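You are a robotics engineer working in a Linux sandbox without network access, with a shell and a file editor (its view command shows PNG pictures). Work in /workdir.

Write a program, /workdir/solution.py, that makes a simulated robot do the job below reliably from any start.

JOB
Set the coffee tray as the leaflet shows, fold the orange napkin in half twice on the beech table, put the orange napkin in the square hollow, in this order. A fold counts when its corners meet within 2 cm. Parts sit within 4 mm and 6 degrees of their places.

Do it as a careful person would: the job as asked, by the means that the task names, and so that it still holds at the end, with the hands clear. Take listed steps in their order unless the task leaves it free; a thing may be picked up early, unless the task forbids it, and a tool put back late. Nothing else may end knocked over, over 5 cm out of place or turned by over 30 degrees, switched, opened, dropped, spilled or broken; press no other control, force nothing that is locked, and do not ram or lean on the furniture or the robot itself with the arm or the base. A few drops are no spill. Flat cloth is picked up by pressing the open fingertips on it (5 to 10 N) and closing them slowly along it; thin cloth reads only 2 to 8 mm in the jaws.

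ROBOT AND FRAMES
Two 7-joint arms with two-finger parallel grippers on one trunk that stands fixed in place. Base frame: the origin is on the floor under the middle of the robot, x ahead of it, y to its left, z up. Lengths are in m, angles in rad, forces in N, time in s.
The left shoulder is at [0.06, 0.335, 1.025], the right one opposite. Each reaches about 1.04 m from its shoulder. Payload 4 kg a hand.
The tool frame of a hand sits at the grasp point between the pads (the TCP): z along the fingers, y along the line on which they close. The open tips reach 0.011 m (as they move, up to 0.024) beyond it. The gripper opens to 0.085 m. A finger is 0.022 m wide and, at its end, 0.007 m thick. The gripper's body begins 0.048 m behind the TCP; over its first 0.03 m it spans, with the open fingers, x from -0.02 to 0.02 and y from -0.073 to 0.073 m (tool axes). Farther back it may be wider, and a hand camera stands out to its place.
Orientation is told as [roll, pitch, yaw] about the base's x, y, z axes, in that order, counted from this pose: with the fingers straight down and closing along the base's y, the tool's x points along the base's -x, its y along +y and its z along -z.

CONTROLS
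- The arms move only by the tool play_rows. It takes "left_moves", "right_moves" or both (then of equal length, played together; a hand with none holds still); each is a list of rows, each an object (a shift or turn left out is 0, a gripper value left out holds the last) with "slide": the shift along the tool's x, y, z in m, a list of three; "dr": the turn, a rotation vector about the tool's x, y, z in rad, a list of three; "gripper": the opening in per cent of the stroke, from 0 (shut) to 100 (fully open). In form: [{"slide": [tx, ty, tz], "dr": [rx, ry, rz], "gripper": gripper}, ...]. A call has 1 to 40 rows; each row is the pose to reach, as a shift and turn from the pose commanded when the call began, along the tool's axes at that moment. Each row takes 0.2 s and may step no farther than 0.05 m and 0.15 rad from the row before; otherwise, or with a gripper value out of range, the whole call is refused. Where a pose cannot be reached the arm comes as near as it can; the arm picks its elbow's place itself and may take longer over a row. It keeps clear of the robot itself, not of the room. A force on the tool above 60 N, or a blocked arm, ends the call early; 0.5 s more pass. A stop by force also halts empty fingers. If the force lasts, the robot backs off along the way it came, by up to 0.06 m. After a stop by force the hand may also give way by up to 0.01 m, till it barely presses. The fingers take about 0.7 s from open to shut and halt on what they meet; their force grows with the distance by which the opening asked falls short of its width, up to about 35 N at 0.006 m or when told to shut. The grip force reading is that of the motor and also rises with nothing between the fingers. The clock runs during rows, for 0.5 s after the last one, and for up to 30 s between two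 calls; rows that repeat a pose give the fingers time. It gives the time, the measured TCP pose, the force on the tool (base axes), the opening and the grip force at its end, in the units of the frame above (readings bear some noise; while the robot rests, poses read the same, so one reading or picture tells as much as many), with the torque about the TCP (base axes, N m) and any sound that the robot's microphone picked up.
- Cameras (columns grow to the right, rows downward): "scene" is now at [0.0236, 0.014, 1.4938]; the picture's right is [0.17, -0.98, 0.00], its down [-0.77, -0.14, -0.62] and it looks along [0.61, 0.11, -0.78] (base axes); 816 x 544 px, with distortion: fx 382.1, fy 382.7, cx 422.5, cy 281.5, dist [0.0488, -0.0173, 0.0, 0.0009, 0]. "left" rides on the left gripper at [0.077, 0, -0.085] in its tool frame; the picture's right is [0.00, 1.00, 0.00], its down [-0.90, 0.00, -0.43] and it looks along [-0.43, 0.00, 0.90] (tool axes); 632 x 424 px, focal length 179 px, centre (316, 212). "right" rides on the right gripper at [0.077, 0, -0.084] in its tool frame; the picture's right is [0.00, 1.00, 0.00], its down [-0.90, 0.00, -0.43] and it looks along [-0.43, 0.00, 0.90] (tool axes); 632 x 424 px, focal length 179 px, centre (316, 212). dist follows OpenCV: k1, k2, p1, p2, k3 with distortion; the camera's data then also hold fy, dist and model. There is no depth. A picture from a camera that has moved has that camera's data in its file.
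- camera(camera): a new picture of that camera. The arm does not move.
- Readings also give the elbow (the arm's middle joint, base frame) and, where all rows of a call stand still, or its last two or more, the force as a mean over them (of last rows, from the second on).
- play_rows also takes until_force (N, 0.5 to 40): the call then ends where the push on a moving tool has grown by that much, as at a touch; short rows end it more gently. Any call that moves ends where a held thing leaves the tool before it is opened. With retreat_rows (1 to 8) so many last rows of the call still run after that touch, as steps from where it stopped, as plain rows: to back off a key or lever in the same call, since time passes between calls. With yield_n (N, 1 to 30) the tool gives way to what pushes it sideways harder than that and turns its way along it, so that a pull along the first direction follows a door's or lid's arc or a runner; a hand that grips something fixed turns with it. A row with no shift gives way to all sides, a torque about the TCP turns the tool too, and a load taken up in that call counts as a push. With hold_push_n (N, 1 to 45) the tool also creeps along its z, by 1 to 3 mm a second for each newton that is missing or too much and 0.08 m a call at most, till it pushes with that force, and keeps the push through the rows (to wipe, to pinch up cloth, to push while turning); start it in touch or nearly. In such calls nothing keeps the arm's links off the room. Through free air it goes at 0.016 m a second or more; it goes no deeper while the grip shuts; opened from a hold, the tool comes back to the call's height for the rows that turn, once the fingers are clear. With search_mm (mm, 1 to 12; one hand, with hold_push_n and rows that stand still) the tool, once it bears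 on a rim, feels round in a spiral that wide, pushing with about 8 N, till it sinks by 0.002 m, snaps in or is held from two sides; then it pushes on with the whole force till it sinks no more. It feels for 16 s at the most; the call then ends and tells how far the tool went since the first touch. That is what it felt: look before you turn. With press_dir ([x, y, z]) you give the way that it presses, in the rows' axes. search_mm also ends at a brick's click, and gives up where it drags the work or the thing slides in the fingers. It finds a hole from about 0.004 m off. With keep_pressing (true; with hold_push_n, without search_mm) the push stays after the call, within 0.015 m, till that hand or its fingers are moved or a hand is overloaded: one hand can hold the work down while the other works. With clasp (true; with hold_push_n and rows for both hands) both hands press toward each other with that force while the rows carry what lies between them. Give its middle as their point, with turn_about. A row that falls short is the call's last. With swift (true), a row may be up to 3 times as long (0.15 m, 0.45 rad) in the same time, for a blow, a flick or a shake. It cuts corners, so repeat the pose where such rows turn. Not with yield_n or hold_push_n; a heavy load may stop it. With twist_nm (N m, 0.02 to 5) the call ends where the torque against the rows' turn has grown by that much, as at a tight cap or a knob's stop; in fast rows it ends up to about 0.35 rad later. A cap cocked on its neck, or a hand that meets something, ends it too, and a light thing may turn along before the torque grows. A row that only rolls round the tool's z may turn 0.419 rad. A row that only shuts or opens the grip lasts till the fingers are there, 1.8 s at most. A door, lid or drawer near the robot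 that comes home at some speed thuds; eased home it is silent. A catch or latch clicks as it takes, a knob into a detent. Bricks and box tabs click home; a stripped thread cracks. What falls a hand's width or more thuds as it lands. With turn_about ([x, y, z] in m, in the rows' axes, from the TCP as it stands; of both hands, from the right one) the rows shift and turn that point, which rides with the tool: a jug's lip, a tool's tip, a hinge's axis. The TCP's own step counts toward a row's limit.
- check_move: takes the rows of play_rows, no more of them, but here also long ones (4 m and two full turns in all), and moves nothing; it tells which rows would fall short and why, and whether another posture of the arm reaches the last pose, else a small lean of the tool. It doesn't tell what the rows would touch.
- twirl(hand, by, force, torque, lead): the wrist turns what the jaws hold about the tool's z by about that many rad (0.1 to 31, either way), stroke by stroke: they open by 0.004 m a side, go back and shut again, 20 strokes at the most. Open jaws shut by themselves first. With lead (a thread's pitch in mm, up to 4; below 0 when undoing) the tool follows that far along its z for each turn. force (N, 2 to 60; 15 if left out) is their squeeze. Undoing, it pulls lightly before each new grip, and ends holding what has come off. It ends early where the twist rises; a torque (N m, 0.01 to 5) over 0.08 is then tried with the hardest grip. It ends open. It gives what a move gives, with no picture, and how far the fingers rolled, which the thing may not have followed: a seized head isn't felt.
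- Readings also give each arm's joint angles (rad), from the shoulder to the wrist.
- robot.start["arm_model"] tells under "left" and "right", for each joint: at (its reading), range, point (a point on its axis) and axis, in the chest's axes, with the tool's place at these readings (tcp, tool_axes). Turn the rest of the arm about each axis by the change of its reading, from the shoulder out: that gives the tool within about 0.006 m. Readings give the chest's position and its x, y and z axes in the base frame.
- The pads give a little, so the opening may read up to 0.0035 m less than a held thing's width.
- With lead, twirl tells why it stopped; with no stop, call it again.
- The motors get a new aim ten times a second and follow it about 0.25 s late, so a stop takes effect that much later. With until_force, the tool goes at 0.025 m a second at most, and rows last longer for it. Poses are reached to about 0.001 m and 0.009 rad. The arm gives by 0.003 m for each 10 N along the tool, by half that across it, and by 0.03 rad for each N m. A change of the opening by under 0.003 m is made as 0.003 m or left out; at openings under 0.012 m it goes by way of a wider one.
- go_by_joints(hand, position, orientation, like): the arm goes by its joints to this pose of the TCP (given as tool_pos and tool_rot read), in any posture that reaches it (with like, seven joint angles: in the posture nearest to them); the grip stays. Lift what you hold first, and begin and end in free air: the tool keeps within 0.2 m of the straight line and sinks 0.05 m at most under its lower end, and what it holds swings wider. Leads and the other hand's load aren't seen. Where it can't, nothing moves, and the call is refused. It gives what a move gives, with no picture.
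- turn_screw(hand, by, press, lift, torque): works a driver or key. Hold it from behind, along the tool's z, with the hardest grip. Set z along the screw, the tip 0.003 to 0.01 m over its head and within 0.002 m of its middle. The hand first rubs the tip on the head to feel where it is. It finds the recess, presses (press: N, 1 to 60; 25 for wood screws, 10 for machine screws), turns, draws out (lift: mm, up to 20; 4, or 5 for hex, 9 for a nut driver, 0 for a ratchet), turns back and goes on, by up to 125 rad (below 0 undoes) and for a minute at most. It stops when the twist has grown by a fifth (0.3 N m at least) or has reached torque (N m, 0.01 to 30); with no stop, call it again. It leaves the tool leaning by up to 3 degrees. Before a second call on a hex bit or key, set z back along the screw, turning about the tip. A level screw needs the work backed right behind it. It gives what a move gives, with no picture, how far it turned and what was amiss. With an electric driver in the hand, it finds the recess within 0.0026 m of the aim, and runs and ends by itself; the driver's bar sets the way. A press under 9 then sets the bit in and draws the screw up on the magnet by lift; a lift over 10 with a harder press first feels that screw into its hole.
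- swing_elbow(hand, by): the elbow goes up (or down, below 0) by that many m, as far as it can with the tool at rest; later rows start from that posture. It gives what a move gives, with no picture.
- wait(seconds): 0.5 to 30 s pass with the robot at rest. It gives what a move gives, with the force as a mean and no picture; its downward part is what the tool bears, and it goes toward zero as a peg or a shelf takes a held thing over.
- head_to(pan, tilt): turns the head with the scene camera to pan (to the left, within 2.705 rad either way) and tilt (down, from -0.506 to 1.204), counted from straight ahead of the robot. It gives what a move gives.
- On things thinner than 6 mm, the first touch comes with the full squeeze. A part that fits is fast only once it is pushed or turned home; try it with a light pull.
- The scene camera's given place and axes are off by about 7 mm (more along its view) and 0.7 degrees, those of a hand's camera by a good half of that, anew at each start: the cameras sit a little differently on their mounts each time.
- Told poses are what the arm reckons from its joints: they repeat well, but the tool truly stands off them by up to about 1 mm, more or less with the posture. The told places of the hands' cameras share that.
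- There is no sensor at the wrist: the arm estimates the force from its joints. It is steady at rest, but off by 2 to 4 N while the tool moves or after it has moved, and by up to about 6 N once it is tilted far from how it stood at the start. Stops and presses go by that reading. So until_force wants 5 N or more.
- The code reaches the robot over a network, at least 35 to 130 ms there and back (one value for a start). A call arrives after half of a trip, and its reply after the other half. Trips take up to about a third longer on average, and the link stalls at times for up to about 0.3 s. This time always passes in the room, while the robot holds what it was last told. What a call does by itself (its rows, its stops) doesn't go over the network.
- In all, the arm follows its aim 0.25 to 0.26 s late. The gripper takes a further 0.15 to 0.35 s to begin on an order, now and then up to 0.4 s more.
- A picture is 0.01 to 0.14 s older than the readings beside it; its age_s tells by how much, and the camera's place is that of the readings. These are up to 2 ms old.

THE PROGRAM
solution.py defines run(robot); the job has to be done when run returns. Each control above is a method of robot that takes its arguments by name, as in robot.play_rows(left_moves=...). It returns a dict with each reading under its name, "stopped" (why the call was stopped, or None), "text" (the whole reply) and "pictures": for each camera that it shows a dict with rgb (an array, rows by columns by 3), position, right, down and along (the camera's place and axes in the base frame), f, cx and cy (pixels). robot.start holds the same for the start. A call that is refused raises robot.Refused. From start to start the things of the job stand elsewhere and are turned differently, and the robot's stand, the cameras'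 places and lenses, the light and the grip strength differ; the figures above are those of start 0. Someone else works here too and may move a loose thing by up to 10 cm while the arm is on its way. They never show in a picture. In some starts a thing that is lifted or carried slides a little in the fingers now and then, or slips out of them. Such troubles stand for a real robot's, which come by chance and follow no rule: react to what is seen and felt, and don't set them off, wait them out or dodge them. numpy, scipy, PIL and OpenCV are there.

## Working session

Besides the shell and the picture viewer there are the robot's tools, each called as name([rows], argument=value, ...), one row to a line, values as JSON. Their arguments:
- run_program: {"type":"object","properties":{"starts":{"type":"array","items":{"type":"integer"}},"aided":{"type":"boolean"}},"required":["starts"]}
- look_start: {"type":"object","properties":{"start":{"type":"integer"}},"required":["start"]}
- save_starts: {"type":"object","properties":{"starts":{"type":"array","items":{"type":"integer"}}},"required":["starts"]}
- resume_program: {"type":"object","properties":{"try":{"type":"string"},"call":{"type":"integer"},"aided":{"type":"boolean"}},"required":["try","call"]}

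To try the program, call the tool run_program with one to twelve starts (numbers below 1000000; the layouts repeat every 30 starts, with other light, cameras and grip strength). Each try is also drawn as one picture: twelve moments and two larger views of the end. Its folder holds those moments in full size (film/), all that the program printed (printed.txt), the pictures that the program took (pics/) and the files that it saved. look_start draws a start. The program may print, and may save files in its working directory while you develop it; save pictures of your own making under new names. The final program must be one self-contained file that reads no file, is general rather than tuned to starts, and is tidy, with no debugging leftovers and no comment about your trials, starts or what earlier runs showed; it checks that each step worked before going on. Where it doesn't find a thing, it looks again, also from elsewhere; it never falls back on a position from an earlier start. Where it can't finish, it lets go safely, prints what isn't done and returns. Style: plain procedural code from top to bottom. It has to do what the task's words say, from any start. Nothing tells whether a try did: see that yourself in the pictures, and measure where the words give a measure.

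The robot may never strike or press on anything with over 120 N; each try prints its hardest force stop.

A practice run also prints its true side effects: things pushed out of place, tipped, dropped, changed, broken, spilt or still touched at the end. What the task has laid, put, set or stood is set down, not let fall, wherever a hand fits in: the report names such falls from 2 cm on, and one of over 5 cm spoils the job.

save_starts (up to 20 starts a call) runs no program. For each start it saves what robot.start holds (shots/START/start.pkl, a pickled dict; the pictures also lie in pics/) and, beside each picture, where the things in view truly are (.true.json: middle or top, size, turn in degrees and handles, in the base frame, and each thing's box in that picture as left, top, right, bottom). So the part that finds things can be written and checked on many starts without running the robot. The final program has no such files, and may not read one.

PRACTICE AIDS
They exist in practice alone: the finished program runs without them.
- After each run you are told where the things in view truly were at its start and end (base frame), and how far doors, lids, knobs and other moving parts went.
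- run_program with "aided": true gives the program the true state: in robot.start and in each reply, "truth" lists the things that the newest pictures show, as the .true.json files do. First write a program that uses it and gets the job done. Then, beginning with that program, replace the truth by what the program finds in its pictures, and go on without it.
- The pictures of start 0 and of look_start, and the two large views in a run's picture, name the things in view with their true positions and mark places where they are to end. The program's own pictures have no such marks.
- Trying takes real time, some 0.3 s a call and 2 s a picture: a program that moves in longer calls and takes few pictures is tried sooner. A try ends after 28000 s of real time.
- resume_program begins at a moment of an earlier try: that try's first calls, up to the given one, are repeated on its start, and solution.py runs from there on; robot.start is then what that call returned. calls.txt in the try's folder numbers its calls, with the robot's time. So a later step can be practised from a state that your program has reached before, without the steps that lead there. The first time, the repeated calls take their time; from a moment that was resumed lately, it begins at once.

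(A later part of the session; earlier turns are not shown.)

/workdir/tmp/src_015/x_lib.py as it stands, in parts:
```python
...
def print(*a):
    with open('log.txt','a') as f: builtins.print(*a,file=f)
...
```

```bash
cd /workdir && grep -n "^def \|^[A-Z_]* = " src/b_things.py src/c_parts.py | cut -c1-170 && sed -n '/^def rest_pose/,/^def survey/p' src/c_parts.py && sed -n '/^TINTS/,/^}/p;/^def tint_map/,/^$/p;/^def likeness/,/^$/p;/^def table_grid/,/^$/p' src/b_things.py; cat tmp/fk.py tmp/fake.py
```

```text
src/b_things.py:5:TABLE_HEIGHT = 0.74
src/b_things.py:6:TABLE_SIZE = np.array([0.79, 1.19])
src/b_things.py:7:BLUE_TRAY_SIZE = np.array([0.25, 0.26])
src/b_things.py:8:TRAY_SIZE = np.array([0.3, 0.204])
src/b_things.py:9:TRAY_TOP = 0.016
src/b_things.py:10:HOLLOW_FLOOR = 0.008
src/b_things.py:11:SQUARE_MIDDLE = np.array([-0.048, 0.0, HOLLOW_FLOOR])
src/b_things.py:12:SQUARE_SIZE = np.array([0.188, 0.188])
src/b_things.py:14:HOLLOWS = {"holder": (0.0984, 0.066, 0.019), "tumbler": (0.0984, 0.004, 0.023), "dish": (0.0984, -0.0625, 0.027)}
src/b_things.py:17:TINTS = {"holder": ((0.35, 0.0, -1.5), (1.9, 0.75, 0.1)), "cup": ((-0.28, -0.4, -2.2), (-0.04, -0.07, 0.5)),
src/b_things.py:25:SECTIONS = {
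src/b_things.py:35:SECTIONS = {name: np.array(section) / 1000 for name, section in SECTIONS.items()}
src/b_things.py:37:LYING_TILTS = {"holder": (1.1, 1.5, np.pi), "cup": (1.55, np.pi), "dome": (2.15,), "tumbler": (1.52, np.pi),
src/b_things.py:40:SEATS = {"holder": ("tray", HOLLOW_FLOOR, 0.008), "cup": ("holder", 0.014, 0.024), "dome": ("cup", 0.036, 0.006),
src/b_things.py:43:LEVEL = np.eye(3)
src/b_things.py:44:SLIDE = np.eye(6)[:2] * 0.01
src/b_things.py:45:SLIDE_AND_SPIN = np.eye(6)[[0, 1, 5]] * [[0.01], [0.01], [0.05]]
src/b_things.py:46:ANY_WAY = np.diag([0.01, 0.01, 0.01, 0.1, 0.1, 0.1])
src/b_things.py:49:def ring(count):
src/b_things.py:53:def rectangle(size, step=0.006):
src/b_things.py:61:def placed(place, points):
src/b_things.py:65:def outside_by(place, size, points, middle=np.zeros(3)):
src/b_things.py:70:def tinted(view, name, points):
src/b_things.py:78:def tint_map(views, name, points):
src/b_things.py:88:def best_rectangle(evidence, points, size, angles, allowed=True):
src/b_things.py:103:def table_grid(step, z):
src/b_things.py:107:def set_frame(table, views=()):
src/b_things.py:116:def find_table(view):
src/b_things.py:129:def settle_table(views):
src/b_things.py:136:def table_tint(views):
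src/b_things.py:147:def tray_outline(eye):
src/b_things.py:158:def clearest(views, point):
src/b_things.py:165:def best_shift(view, outline, place, reach, step):
src/b_things.py:174:def best_of(choices):
src/b_things.py:179:def find_tray(views, name):
src/b_things.py:194:def find_heap(views):
src/b_things.py:203:def ground_height(points):
src/b_things.py:210:def seat(name):
src/b_things.py:215:def part_outline(name, eye, above=-1.0):
src/b_things.py:245:def part_middle(name):
src/b_things.py:251:def part_surface(name):
src/b_things.py:259:SURFACES = {name: part_surface(name) for name in SECTIONS}
src/b_things.py:262:def resting(name, spot, axes):
src/b_things.py:267:def blob_score(views, name, middles):
src/b_things.py:281:def settle_part(views, name, place, freedom=SLIDE, hidden=-1.0):
src/b_things.py:291:def likely_spots(views, name, count):
src/b_things.py:303:def find_part(views, name):
src/b_things.py:311:def shows_crumbs(views, place):
src/b_things.py:318:def find_fallen(views, name, spots):
src/c_parts.py:5:TRAVEL_HEIGHT = 0.145
src/c_parts.py:7:WORK_DEPTH = 0.38
src/c_parts.py:8:REST_JOINTS = [-0.35, 0.3, 0.0, 1.7, 0.0, 1.0, 0.4]
src/c_parts.py:11:def rest_pose(hand):
src/c_parts.py:15:def route(hand, position, axes):
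src/c_parts.py:22:def make_room(hand, point):
src/c_parts.py:30:def rest_both():
src/c_parts.py:43:def travel(hand, position, axes):
src/c_parts.py:52:def nearer_hand(point):
src/c_parts.py:56:def look_at(point, distance=0.3, hand=None):
src/c_parts.py:62:def survey():
src/c_parts.py:91:def take_stock(views):
src/c_parts.py:106:def peek_position(target, axes, height):
src/c_parts.py:112:def two_looks(hand, target, axes):
src/c_parts.py:122:def search_for(name, near):
src/c_parts.py:143:HOLDS = {"holder": (0.029, 0.013, 0.057), "cup": (0.038, 0.007, 0.047), "dome": (0.032, 0.006, 0.014),
src/c_parts.py:146:JAW_ROOM = 0.015
src/c_parts.py:149:def hold_of(name):
src/c_parts.py:155:def obstacles(*but):
src/c_parts.py:164:def around(point, cloud):
src/c_parts.py:168:def clearance(position, axes, opening, cloud, enough=0.01):
src/c_parts.py:176:def merit_of(hand, position, axes, opening, cloud):
src/c_parts.py:187:def grasp(name, place, axes):
src/c_parts.py:194:def put_position(name, held, spot, axes):
src/c_parts.py:199:def plan_carry(hand, name, goal):
src/c_parts.py:214:def plan_righting(hand, name, goal):
src/c_parts.py:236:def relay_spot(name):
src/c_parts.py:249:def holds(hand):
src/c_parts.py:253:def has_slid(name, view):
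src/c_parts.py:266:def pick(hand, name, axes):
src/c_parts.py:292:def let_go(hand, opening):
src/c_parts.py:297:def low_way(hand, start, goal, cloud, room):
src/c_parts.py:311:def carry(hand, name, goal, axes):
src/c_parts.py:333:def see_tray(views):
src/c_parts.py:349:def see_seat(view, name):
src/c_parts.py:359:def lower(hand, position, axes, sink):
src/c_parts.py:369:def put_in_seat(hand, name, axes):
src/c_parts.py:392:def see_seated(hand, name, axes):
src/c_parts.py:403:def is_home(name):
src/c_parts.py:412:def plan_move(name):
src/c_parts.py:425:def set_part(name):
def rest_pose(hand):
    return at_height(shoulder(hand) + 0.46 * direction(0.35 * SIDE[hand]), 0.26), tool_axes(0.0, 0.2)


def route(hand, position, axes):
    """The way to a pose over all that stands on the table."""
    here, turned = pose(hand)
    return [(at_height(here, max(here[2], TRAVEL_HEIGHT)), turned),
            (at_height(position, max(position[2], TRAVEL_HEIGHT)), axes), (position, axes)]


def make_room(hand, point):
    """Send the other hand to its rest if it is near where this one is to work."""
    other = OTHER[hand]
    here = pose(other)[0]
    if (here[1] - point[1]) * SIDE[other] < 0.36 and np.linalg.norm(here - rest_pose(other)[0]) > 0.02:
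        move({other: route(other, *rest_pose(other))})


def rest_both():
    """Bring both hands to their rest, and unwind an arm that gets there in a twisted posture."""
    move({hand: route(hand, *rest_pose(hand)) for hand in HANDS}, opening=STROKE)
    for hand in HANDS:
        if np.abs(np.subtract(world["now"][hand + "_joint angles"], REST_JOINTS)).max() > 1.2:
            position, axes = rest_pose(hand)
            angles = Rotation.from_matrix(world["axes"] @ axes @ np.diag([-1.0, 1.0, -1.0])).as_euler("xyz")
            with contextlib.suppress(world["robot"].Refused):
                world["now"] = world["robot"].go_by_joints(
                    hand=hand, position=(world["origin"] + world["axes"] @ position).tolist(),
                    orientation=angles.tolist(), like=REST_JOINTS)


def travel(hand, position, axes):
    make_room(hand, position)
    if np.linalg.norm(pose(hand)[0] - position) > 0.002 or np.abs(pose(hand)[1] - axes).max() > 0.02:
        rise, *rest = route(hand, position, axes)
        if rise[0][2] > pose(hand)[0][2] + 0.01:
            move({hand: [rise]})
        move({hand: rest}, opening=STROKE)


def nearer_hand(point):
    return min(HANDS, key=lambda hand: np.linalg.norm(point - shoulder(hand)))


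def look_at(point, distance=0.3, hand=None):
    hand = hand or nearer_hand(point)
    travel(hand, *view_pose(hand, point, distance))
    return look(hand)


def survey():
TINTS = {"holder": ((0.35, 0.0, -1.5), (1.9, 0.75, 0.1)), "cup": ((-0.28, -0.4, -2.2), (-0.04, -0.07, 0.5)),
         "dome": ((0.14, -0.02, -0.55), (0.75, 0.45, 0.35)), "tumbler": ((-2.0, -0.5, -1.6), (-0.5, 0.3, 0.1)),
         "dish": ((0.05, 0.45, -1.5), (0.85, 1.9, 0.25)), "sweet": ((-0.08, -0.52, -0.5), (0.33, -0.17, 0.5)),
         "lid": ((-0.1, 0.33, -0.5), (0.24, 1.1, 0.4)), "blue tray": ((-0.65, -0.75, -1.6), (-0.24, -0.35, -0.1)),
         "tray": ((0.0, -0.25, -2.2), (0.35, 0.15, -0.35)), "napkin": ((0.22, 0.05, -0.6), (1.2, 1.0, 0.4)),
         "sheen": ((0.02, 0.17, 0.1), (1.2, 1.0, 0.7)), "table": ((-0.1, -0.13, -0.6), (0.15, 0.25, 0.5))}

# The parts in the leaflet's order. Each is round: its section is given as (radius, height) in mm.
SECTIONS = {
    "holder": [(0, 0), (17, 0), (17, 9), (23.5, 10), (26.7, 19), (28.5, 38), (25.5, 38), (24, 14), (0, 14)],
    "cup": [(0, 0), (20.5, 0), (22.5, 3), (23.5, 42), (20.3, 42), (19.3, 3), (0, 3)],
    "dome": [(0, 0), (18, 0), (18, 6), (24.8, 6), (23.5, 9.5), (20, 14.5), (14, 20), (5, 24), (3.5, 26), (6, 28.5),
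             (7, 32), (6.5, 35.5), (3.5, 38), (0, 39)],
    "tumbler": [(0, 0), (21.3, 0), (25, 75), (22.5, 75), (19.5, 10.5), (0, 10.5)],
    "dish": [(0, 0), (25, 0), (25, 9), (27.5, 12), (29.4, 34), (26, 34), (21, 9), (0, 9)],
    "sweet": [(0, 0), (19, 0), (19.2, 14.5), (17.5, 16), (0, 16)],
    "lid": [(0, 0), (24, 0), (24, 6), (29.3, 7), (29, 8.5), (18, 11.5), (4, 14), (4, 22), (8, 24), (8, 30), (5, 32),
            (0, 32)]}
SECTIONS = {name: np.array(section) / 1000 for name, section in SECTIONS.items()}
# The tilts at which a part that has fallen over can come to rest.
LYING_TILTS = {"holder": (1.1, 1.5, np.pi), "cup": (1.55, np.pi), "dome": (2.15,), "tumbler": (1.52, np.pi),
               "dish": (1.48, np.pi), "sweet": (1.57,), "lid": (2.35,)}
# What a part sits in, how high over that thing's foot, and how far it sinks in.
SEATS = {"holder": ("tray", HOLLOW_FLOOR, 0.008), "cup": ("holder", 0.014, 0.024), "dome": ("cup", 0.036, 0.006),
         "tumbler": ("tray", HOLLOW_FLOOR, 0.008), "dish": ("tray", HOLLOW_FLOOR, 0.008),
         "sweet": ("dish", 0.009, 0.025), "lid": ("dish", 0.028, 0.006)}
LEVEL = np.eye(3)
SLIDE = np.eye(6)[:2] * 0.01
SLIDE_AND_SPIN = np.eye(6)[[0, 1, 5]] * [[0.01], [0.01], [0.05]]
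ANY_WAY = np.diag([0.01, 0.01, 0.01, 0.1, 0.1, 0.1])


def ring(count):
    return np.array([direction(angle) for angle in np.arange(count) * 2 * np.pi / count])


def rectangle(size, step=0.006):
    """Points round a rectangle about the origin, with their tangents."""
    corners = np.array([[1, 1, 0], [-1, 1, 0], [-1, -1, 0], [1, -1, 0]]) * at_height(size, 0) / 2
    sides = [np.linspace(a, b, int(np.linalg.norm(b - a) / step) + 1)[1:-1]
             for a, b in zip(corners, np.roll(corners, -1, 0))]
    return np.vstack(sides), np.vstack([unit(np.gradient(side, axis=0)) for side in sides])


def placed(place, points):
    return place[0] + points @ place[1].T


def outside_by(place, size, points, middle=np.zeros(3)):
    """How far points lie outside a rectangle; below zero within it."""
    return (np.abs((points - placed(place, middle)) @ place[1])[..., :2] - size / 2).max(-1)


def tinted(view, name, points):
    """At each point: whether the view shows the thing's tint there, and whether it shows the point at all."""
    low, high = np.array(TINTS[name]) + world["table tint"][view["camera"]]
    pixels = project(view, points)
    seen = sample(view["free"], pixels)
    return seen * sample(cv2.inRange(view["tint"], low, high), pixels) / 255, seen


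def tint_map(views, name, points):
def tint_map(views, name, points):
    """The share of the views that show the thing's tint at each point; steep views count most."""
    """The share of the views that show the thing's tint at each point; steep views count most."""
    hits, total = 0.0, 1e-3
    hits, total = 0.0, 1e-3
    for view in views:
    for view in views:
        weight = unit(view["position"] - points)[..., 2] ** 4
        weight = unit(view["position"] - points)[..., 2] ** 4
        hit, seen = tinted(view, name, points)
        hit, seen = tinted(view, name, points)
        hits, total = hits + weight * hit, total + weight * seen
        hits, total = hits + weight * hit, total + weight * seen
    return hits / total
    return hits / total



def best_rectangle(evidence, points, size, angles, allowed=True):
    """The place of the rectangle that has most evidence inside and least around it, and its score."""
    step = points[1, 0, 0] - points[0, 0, 0]
    span = np.arange(-(half := int(np.linalg.norm(size) / 2 / step) + 6), half + 1) * step
    best = (-np.inf, None)
    for angle in angles:
        gap = outside_by((np.zeros(3), turn(angle * UP)), size, grid(span, span, [0.0])[:, :, 0]) / step
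        inner, outer = (gap < 0) * (1 + 4.0 * (gap > -6)), 1.0 * ((gap > 0) & (gap < 6))
        scores = cv2.filter2D(evidence.astype(np.float32), -1, inner / inner.sum() - outer / outer.sum(),
                              borderType=cv2.BORDER_CONSTANT) * allowed
        if scores.max() > best[0]:
            best = scores.max(), (at_height(points.reshape(-1, 3)[scores.argmax()], 0), turn(angle * UP))
    return best[::-1]


def table_grid(step, z):
def table_grid(step, z):
    return grid(np.arange(-0.04, 0.5, step), np.arange(-0.62, 0.62, step), [z])[:, :, 0]
    return grid(np.arange(-0.04, 0.5, step), np.arange(-0.62, 0.62, step), [z])[:, :, 0]



def set_frame(table, views=()):
    """Move the frame to the middle of the table's front edge, and the views with it."""
    middle, axes = table
    origin = middle - axes[:, 0] * TABLE_SIZE[0] / 2
    world["origin"], world["axes"] = world["origin"] + world["axes"] @ origin, world["axes"] @ axes
    for view in views:
        view["position"], view["axes"] = (view["position"] - origin) @ axes, axes.T @ view["axes"]


def find_table(view):
    """Look for the table from the head; it is brighter and yellower than the room."""
    points = grid(np.arange(-0.6, 1.7, 0.01), np.arange(-1.7, 1.7, 0.01), [0.0])[:, :, 0]
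    tint = sample(view["tint"] - np.percentile(view["tint"], 25, (0, 1)), project(view, points))
    beech = np.clip(tint[..., 1] / 0.15 - 0.4, 0, 1) * np.clip(tint[..., 2] / 0.2, 0, 1)
    facing = np.arctan2(view["axes"][1, 2], view["axes"][0, 2])
    table, score = best_rectangle(beech, points, TABLE_SIZE, facing + np.radians(np.arange(-45, 46)))
    world["score"] = score
    if score > 0.2:
        set_frame(table)
    return score > 0.2


def settle_table(views):
    points = grid(np.arange(-0.1, 0.5, 0.004), np.arange(-0.7, 0.7, 0.004), [0.0])[:, :, 0]
    near = np.linalg.norm(points - [TABLE_SIZE[0] / 2, 0, 0], axis=-1) < 0.1
    angles = np.radians(np.arange(-5, 5.1, 0.5))
    set_frame(best_rectangle(tint_map(views, "table", points), points, TABLE_SIZE, angles, near)[0], views)


def table_tint(views):
    tints = []
    for view in views:
        points = table_grid(0.01, 0.0)[6:, 4:-4].reshape(-1, 3)
        pixels = project(view, points[np.argsort(np.linalg.norm(points - view["position"], axis=1))[:2500]])
        tint = sample(view["tint"], pixels[sample(view["free"], pixels) > 0.99])
        if len(tint):
            tints.append(np.median(tint[tint[:, 2] > np.percentile(tint[:, 2], 90) - 0.3], 0))
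    return np.median(tints, 0)


def tray_outline(eye):
    points, tangents = rectangle(TRAY_SIZE)
    facing = (np.cross(tangents, UP) * (eye - points)).sum(1) > 0
    square = rectangle(SQUARE_SIZE)
    pieces = [(points + TRAY_TOP * UP * ~facing[:, None], tangents),
              (square[0] + at_height(SQUARE_MIDDLE, TRAY_TOP), square[1])]
    pieces += [([x, y, TRAY_TOP] + radius * ring(48), np.cross(UP, ring(48)))
               for name, (x, y, radius) in HOLLOWS.items() if name not in world["set"]]
    return [np.vstack(column) for column in zip(*pieces)]


def clearest(views, point):
    """The view that sees what is around a point most steeply, and least hidden by the hand."""
    around = point + 0.02 * UP + 0.03 * ring(12)
    return max(views, key=lambda view: unit(view["position"] - point)[2]
               * sample(view["free"], project(view, around)).mean())


def best_shift(view, outline, place, reach, step):
    """The place, shifted along the table, at which the outline lies best on edges, and its score."""
    span = np.arange(-reach, reach + step / 2, step)
    shifts = grid(span, span, [0.0]).reshape(-1, 3)
    points, tangents = outline((view["position"] - place[0]) @ place[1])
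    scores = outline_score(view, placed(place, points) + shifts[:, None], tangents @ place[1].T)
    return (place[0] + shifts[scores.argmax()], place[1]), scores.max()


def best_of(choices):
    """Of (choice, score) pairs, the one with the highest score."""
    return max(choices, key=lambda choice: choice[1], default=(None, -np.inf))


def find_tray(views, name):
    """Look for the coffee tray or the blue tray all over the table."""
    size = TRAY_SIZE if name == "tray" else BLUE_TRAY_SIZE
    points = table_grid(0.003, 0.012)
    place, score = best_rectangle(tint_map(views, name, points), points, size, np.radians(np.arange(-44, 45, 2)))
    if name == "tray" and score > 0.4:
        view = clearest(views, place[0])
        place, _ = best_of(best_shift(view, tray_outline, (place[0], turn(angle * UP) @ place[1]), 0.016, 0.002)
                           for angle in np.arange(-0.06, 0.061, 0.015))
        place, score = fit_outline([view], tray_outline, place, SLIDE_AND_SPIN)
    if score > 0.4:
        world[name] = place
    return score > 0.4


def find_heap(views):
    """Note the room that the crumpled napkin takes."""
    points = table_grid(0.006, 0.02)
    mask = cv2.morphologyEx((tint_map(views, "napkin", points) > 0.4).astype(np.uint8), cv2.MORPH_OPEN, np.ones((3, 3)))
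    count, labels, stats, _ = cv2.connectedComponentsWithStats(cv2.dilate(mask, np.ones((5, 5))))
    if count > 1:
        world["heap"] = points[labels == 1 + stats[1:, cv2.CC_STAT_AREA].argmax()] + 0.04 * UP


def ground_height(points):
    """The height of what a part would stand on at these points."""
    return np.select([outside_by(world["tray"], SQUARE_SIZE, points, SQUARE_MIDDLE) < 0,
                      outside_by(world["tray"], TRAY_SIZE, points) < 0,
                      outside_by(world["blue tray"], BLUE_TRAY_SIZE, points) < 0], [HOLLOW_FLOOR, TRAY_TOP, 0.004])


def seat(name):
    base, height, _ = SEATS[name]
    return placed(world[base], at_height(HOLLOWS[name], height) if base == "tray" else height * UP)


def part_outline(name, eye, above=-1.0):
    """The rims and the sides of a part that show from the eye, as points and tangents."""
    section = SECTIONS[name]
    steps = unit(np.diff(section, axis=0))
    normals = steps[:, ::-1] * [1, -1]
    away, toward, spokes = np.hypot(*eye[:2]), np.arctan2(eye[1], eye[0]), ring(48)
    offsets = normals[:, 1] * eye[2] - (normals * section[:-1]).sum(1)
    facing = normals[:, :1] * (spokes @ eye) + offsets[:, None] > 0
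    points, tangents = [], []
    for i in range(1, len(steps)):
        shown = (facing[i - 1] != facing[i]) & (steps[i] @ normals[i - 1] < 0)
        shown |= facing[i - 1] & facing[i] & (steps[i] @ steps[i - 1] < 0.3)
        shown &= np.arange(48) % int(0.02 / section[i, 0] + 0.8) == 0
        points.append(section[i, 0] * spokes[shown] + section[i, 1] * UP)
        tangents.append(np.cross(UP, spokes[shown]))
        if abs(offsets[i]) < abs(normals[i, 0]) * away:
            count = int(np.linalg.norm(section[i + 1] - section[i]) / 0.005) + 1
            line = np.linspace(section[i], section[i + 1], 2 * count + 1)[1::2]
            for sign in (-1, 1):
                plane = np.array([direction(toward + sign * np.arccos(-offsets[i] / normals[i, 0] / away)), UP])
                points.append(line @ plane)
                tangents.append(np.tile(steps[i] @ plane, (count, 1)))
    points, tangents = np.vstack(points), np.vstack(tangents)
    solid = cv2.fillPoly(np.zeros((400, 200), np.uint8), [np.round(section * 5000).astype(np.int32)], 1)
    rays = points[:, None] + np.arange(0.002, 0.07, 0.001)[:, None] * unit(eye - points)[:, None]
    cut = 5000 * np.stack([np.linalg.norm(rays[..., :2], axis=-1), rays[..., 2]], -1)
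    shown = (sample(cv2.erode(solid, np.ones((3, 3), np.uint8)), cut).max(1) < 0.99) & (points[:, 2] > above)
    return points[shown], tangents[shown]


def part_middle(name):
    """The middle of a part's bulk, in its own frame."""
    section = SECTIONS[name]
    return section[section[:, 0] > 0.01, 1].max() / 2 * UP


def part_surface(name):
    """Points all over the outside of a part, in its own frame."""
    section = SECTIONS[name]
    levels = np.vstack([np.linspace(a, b, int(np.linalg.norm(b - a) / 0.008) + 2)
                        for a, b in zip(section, section[1:]) if b[1] > a[1]])
    return np.vstack([radius * ring(int(1000 * radius) + 1) + z * UP for radius, z in np.unique(levels, axis=0)])


SURFACES = {name: part_surface(name) for name in SECTIONS}


def resting(name, spot, axes):
    """The place of a part that is turned this way, has its middle over the spot and touches down at its height."""
    return at_height(spot - axes @ part_middle(name), spot[2] - (SURFACES[name] @ axes[2]).min()), axes


def blob_score(views, name, middles):
    """How much more of the part's tint the views show at these places than around them."""
    radius = SECTIONS[name][:, 0].max()
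    inner = np.vstack([0.3 * ring(5), 0.65 * ring(10)]) * radius
    outer = 1.25 * np.hypot(radius, part_middle(name)[2]) * ring(12)
    sums = np.zeros((2, 2, len(middles)))
    for view in views:
        sight = unit(middles - view["position"])
        across = unit(np.cross(sight, [1.0, 0.0, 0.0]))
        discs = np.stack([across, np.cross(sight, across), sight], 1)
        sums += [np.mean(tinted(view, name, middles[:, None] + pattern @ discs), -1) for pattern in (inner, outer)]
    return sums[0, 0] / np.maximum(sums[0, 1], 0.6) - 0.8 * sums[1, 0] / np.maximum(sums[1, 1], 0.1)


def settle_part(views, name, place, freedom=SLIDE, hidden=-1.0):
    """The place near this one where the part's outline fits best, and how sure that is."""
    def outline(eye):
        return part_outline(name, eye, hidden)

    place, _ = best_shift(views[0], outline, place, 0.008, 0.001)
    place, share = fit_outline(views, outline, place, freedom, (3, 2, 1.5)[-1 - len(views):])
    return place, share * min(1.0, 2.5 * blob_score(views, name, placed(place, part_middle(name))[None])[0])


def likely_spots(views, name, count):
    """The spots on the table, apart from the other parts, that show most of the part's tint."""
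    spots = table_grid(0.006, 0.0)[8:, 6:-6].reshape(-1, 3)
    spots[:, 2] = ground_height(spots)
    blobs = blob_score(views, name, spots + np.minimum(part_middle(name), 0.028))
    for other in (SECTIONS.keys() & world.keys()) - {name, SEATS[name][0]}:
        blobs[np.linalg.norm((spots - world[other][0])[:, :2], axis=1) < 0.03] = -1
    for _ in range(count):
        yield spots[blobs.argmax()]
        blobs[np.linalg.norm(spots - spots[blobs.argmax()], axis=1) < 0.015] = -1


def find_part(views, name):
    """Look for a part as it was last seen, then upright all over the table. Gives its place and how sure that is."""
    found = [settle_part([clearest(views, world[name][0])], name, world[name])] if name in world else []
    if best_of(found)[1] < 0.6:
        found += [settle_part([clearest(views, spot)], name, (spot, LEVEL)) for spot in likely_spots(views, name, 8)]
    return best_of(found)


def shows_crumbs(views, place):
    """Whether the sweet shows the green crumbs of its top."""
    face = placed(place, part_middle("sweet")) + grid(*[np.arange(-0.012, 0.012, 0.001)] * 2, [0.008]).reshape(-1, 3)
    yellowness = [sample(view["tint"], project(view, face)) @ [-1, 1, 0] for view in views]
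    return min(np.percentile(values, 95) - np.median(values) for values in yellowness) > 0.2


def find_fallen(views, name, spots):
    """Look for a part at these spots in all the ways in which it may lie. Gives its place and how sure that is."""
    found = []
    for spot in spots:
        steps = ground_height(spot + SECTIONS[name][1, 0] * ring(16))
        found.append(settle_part(views, name, (spot, LEVEL)))
        for tilt in LYING_TILTS[name] + (0.3,) * bool(np.ptp(steps) > 0):
            poses = [resting(name, spot, turn(tilt * hinge)) for hinge in ring(1 if tilt > 3 else 20)]
            place, _ = best_of(best_shift(views[0], lambda eye: part_outline(name, eye), place, 0.018, 0.002)
                               for place in poses)
            place, score = settle_part(views, name, place, ANY_WAY)
            found.append((place, score - 0.12))
    place, score = best_of(found)
    if name == "sweet" and abs(place[1][2, 2]) > 0.7 and shows_crumbs(views, place) != (place[1][2, 2] > 0):
        place = placed(place, 2 * part_middle(name)), place[1] @ turn([np.pi, 0.0, 0.0])
    return place, score
V=dict(gap=0.02, sweep=0.05, skew=0, low=0.008, bite=0.029); VERB=1
def result(*a): print(a)
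o=at(100); print(fold_once(near_corners(o))); o=at(109); print(measures(o)); print(lay_over_edge(o)); print(fold_again()); o=at(126); o=see_folded(in_lane(0.07,-0.08,0.)); print(measures(o))
stroke_corners(slide_folded(o,0.11,in_lane(0.02,-0.08,0.),0.)); print(put_napkin(o)); at(137); settle_napkin()
o=at(100); turn_over(near_corners(o))
# dry run of the cloth code on a stand-in robot that replays pictures of an earlier try
exec(open('/workdir/tmp/strip.py').read().split("if __name__")[0])
run=load_run(sys.argv[1]); G=groups(run)
V=dict(gap=0.02, sweep=0.055, skew=1, over=0.02, pitch=0.6, push=5)
def log(*a): print(*a)
class Fake:
    def play_rows(s,**kw):
        now=dict(world['now'])
        for h in HANDS:
            if h+'_moves' not in kw: continue
            rows=kw[h+'_moves']; assert 1<=len(rows)<=40; last=(np.zeros(3),np.eye(3))
            for r in rows:
                cur=np.array(r.get('slide',[0,0,0.])),turn(r.get('dr',[0,0,0.])); assert np.linalg.norm(cur[0]-last[0])<=0.05 and Rotation.from_matrix(last[1].T@cur[1]).magnitude()<=0.15; last=cur
                if 'gripper' in r: assert 0<=r['gripper']<=100; now[h+'_width']=max(0.0025,r['gripper']*STROKE/100)
            A=Rotation.from_euler('xyz',now[h+'_tool_rot']).as_matrix()@np.diag([-1.,1,-1])
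            now[h+'_tool_pos']=np.array(now[h+'_tool_pos'])+A@last[0]; now[h+'_tool_rot']=Rotation.from_matrix(A@last[1]@np.diag([-1.,1,-1])).as_euler('xyz')
        now['stopped']=None; world['now']=now
        if VERB: print('   ',*[f"{h[0]} {(fingertips(h)*1e3).round().astype(int)} h{heading_of(pose(h)[1][:,0]):.1f} z{pose(h)[1][:2,2].round(2)} {'' if reaches(h,*pose(h)) else 'FAR'}" for h in HANDS if h+'_moves' in kw])
        return now
def at(k):
    g=min(G,key=lambda g:abs(g[0]-k)); restore(run,max(g[-1],40)); W=[view_at(run,j) for j in g]; world['now']=run[0][g[-1]-1][2]; world['robot']=Fake(); world['heap']=np.zeros((0,3))
    globals()['look']=lambda h:W[0]
    return napkin_outline(W)
VERB=0
exec(sys.argv[2])
```

```bash
cd /workdir && sed -n '/^def survey/,/^def peek_position/p;/^def see_tray/,/^def see_seat(/p;/^def see_seated/,$p' src/c_parts.py; python3 - <<'EOF'
import pickle,glob,numpy as np
for d in sorted(glob.glob('runs/027_*')):
    ws=[]
    with open(d+'/worlds.pkl','rb') as f:
        while True:
            try: ws.append(pickle.load(f))
            except EOFError: break
    w=ws[-1][2]; print(d, (w['origin']*1000).round(1), round(w['axes'][1,0]*1000,1), (w['tray'][0]*1000).round(), (w['blue tray'][0]*1000).round())
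EOF
```

```text
def survey():
    """Find the table, learn how the hand cameras sit, and find the trays, the napkin and the parts."""
    robot = world["robot"]
    pan, tilt = robot.start["head pan, tilt"]
    for offset in (0.0, 0.6, -0.6, 1.2, -1.2):
        world["now"] = robot.head_to(pan=pan + offset, tilt=tilt)
        if find_table(prepared(snapshot("scene"))):
            break
    else:
        return False
    shots = {hand: [] for hand in HANDS}
    targets = {hand: np.array([0.18, 0.26 * SIDE[hand], 0.0]) for hand in HANDS}
    sense = {hand: np.sign(winding(hand)) for hand in HANDS}
    for distance in (0.3, 0.35):
        for heading, tilt in ((2.7, 0.1), (1.9, 0.45), (1.1, 0.0), (0.2, 0.2), (-0.6, 0.45)):
            move({hand: [view_pose(hand, target, distance, bearing(hand, target) + sense[hand] * heading, tilt)]
                  for hand, target in targets.items()}, opening=STROKE)
            for hand in HANDS:
                shots[hand].append(snapshot(hand))
        mounts = {hand: find_mount(shots[hand]) for hand in HANDS}
        if all(sure for _, sure in mounts.values()):
            break
    world["mount"] = {hand: mounts[hand][0] for hand in HANDS}
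    views = {hand: [prepared(remounted(shot, world["mount"][hand])) for shot in shots[hand][-4:]] for hand in HANDS}
    world["table tint"] = {hand: table_tint(views[hand]) for hand in HANDS}
    settle_table(views["left"] + views["right"])
    return take_stock(views["left"][1:] + views["right"][1:])


def take_stock(views):
    """Find the trays, the napkin and the loose parts; look again, also from elsewhere, for what is missing."""
    for x, y in ((0.2, 0.25), (0.12, 0.2), (0.3, 0.36), (None, None)):
        if views and find_tray(views, "tray") and find_tray(views, "blue tray"):
            find_heap(views)
            for name in [name for name in SECTIONS if name not in world["set"]]:
                place, score = find_part(views, name)
                if score > 0.33:
                    world[name] = place
            return True
        if x is not None:
            views = [look_at(np.array([x, y * SIDE[hand], 0.0])) for hand in HANDS]
    return False


def peek_position(target, axes, height):
def see_tray(views):
    """Measure the coffee tray anew; what has been set on it goes along."""
    place, share = fit_outline(views, tray_outline, world["tray"], SLIDE_AND_SPIN, (5, 3, 2, 1.5))
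    if share < 0.4:
        turned = [(world["tray"][0], turn(angle * UP) @ world["tray"][1]) for angle in np.arange(-0.15, 0.16, 0.03)]
        place, _ = best_of(best_shift(views[0], lambda eye: [column[::4] for column in tray_outline(eye)],
                                      place, 0.1, 0.0025) for place in turned)
        place, share = fit_outline(views, tray_outline, place, SLIDE_AND_SPIN, (5, 3, 2, 1.5))
    world["score"] = share
    if share > 0.35:
        world["tray"] = place
        for name, foot in world["set"].items():
            world[name] = placed(place, foot), LEVEL
    return share > 0.35


def see_seat(view, name):
def see_seated(hand, name, axes):
    """See from two sides how the part has come to sit."""
    views = two_looks(hand, seat(name) + 0.03 * UP, axes)
    see_tray(views)
    freedom, hidden = (SLIDE, -1.0) if name == "sweet" else (ANY_WAY, SEATS[name][2])
    world[name], score = settle_part(views, name, (seat(name), LEVEL), freedom, hidden)
    world["score"] = world[name][0] - seat(name), world[name][1][:2, 2], score
    if score < 0.25:
        del world[name]


def is_home(name):
    """Whether the part was last seen level in its seat; from then on it is known by its place on the tray."""
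    offset = placed(world[name], 2 * part_middle(name)) - 2 * part_middle(name) - seat(name)
    if np.hypot(*offset[:2]) < 0.005 and abs(offset[2]) < 0.0045 and world[name][1][2, 2] > np.cos(0.1):
        world[name] = seat(name) + at_height(offset, 0.0) / 2, LEVEL
        world["set"][name] = (world[name][0] - world["tray"][0]) @ world["tray"][1]
    return name in world["set"]


def plan_move(name):
    """Straight to the seat if one hand can do that, else to a free spot between the hands."""
    foot, axes = world[name]
    if axes[2, 2] < 0.997:
        spot = relay_spot(name)
        return best_of(plan_righting(hand, name, spot) for hand in HANDS)
    plan, merit = plan_carry(nearer_hand(seat(name)), name, seat(name))
    if merit > 3.5 or np.linalg.norm(foot - shoulder(plan[0])) < 0.8:
        if np.ptp(ground_height(foot + SECTIONS[name][1, 0] * ring(16))) == 0:
            return plan, merit
    return plan_carry(nearer_hand(foot), name, relay_spot(name))


def set_part(name):
    """Bring a part to its seat; find it again and stand it up if it gets away. Tells whether it sits there."""
    near = world["blue tray"][0]
    for _ in range(14):
        if name not in world and not search_for(name, near):
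            return False
        if is_home(name):
            return True
        (hand, goal, pick_axes, put_axes), merit = plan_move(name)
        if merit == -np.inf:
            return False
        make_room(hand, goal)
        (near, lay), opening = world[name], hold_of(name)[2] + JAW_ROOM
        if not pick(hand, name, pick_axes):
            del world[name]
            continue
        if np.array_equal(goal, seat(name)):
            if put_in_seat(hand, name, put_axes):
                let_go(hand, opening)
                see_seated(hand, name, put_axes)
                near = seat(name)
                continue
            goal = relay_spot(name)
        position = put_position(name, world["held"], goal - 0.001 * UP, put_axes)
        if holds(hand) and carry(hand, name, position, put_axes):
            lower(hand, position, put_axes, 0.002)
        world[name], near = (goal, LEVEL), pose(hand)[0]
        if not holds(hand) or lay[2, 2] < 0.9:
            del world[name]
        let_go(hand, opening)
    return False
runs/027_start0 [478.  131.8 740. ] 0.4 [ 203. -302.    0.] [206. 328.   0.]
runs/027_start1 [478.  138.1 740. ] -5.6 [ 205. -308.    0.] [197. 328.   0.]
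runs/027_start10 [480. 235. 740.] -1.7 [ 200. -305.    0.] [212. 322.   0.]
runs/027_start11 [478.  183.7 740. ] 1.0 [ 203. -305.    0.] [197. 328.   0.]
runs/027_start13 [478.2  88.4 740. ] -1.8 [ 202. -309.    0.] [212. 331.   0.]
runs/027_start14 [478.3 135.6 740. ] 2.6 [ 201. -305.    0.] [197. 334.   0.]
runs/027_start19 [478.  85. 740.] -3.0 [ 203. -304.    0.] [191. 331.   0.]
runs/027_start22 [478.1  83.  740. ] 1.1 [ 201. -302.    0.] [197. 322.   0.]
runs/027_start26 [478.  239.4 740. ] -3.2 [ 202. -309.    0.] [194. 331.   0.]
runs/027_start5 [478.  127.1 740. ] -2.2 [ 203. -297.    0.] [191. 316.   0.]
runs/027_start6 [478.1 131.4 740. ] -3.2 [ 202. -301.    0.] [224. 310.   0.]
runs/027_start8 [478.1 184.2 740. ] -1.1 [ 201. -304.    0.] [197. 316.   0.]
```

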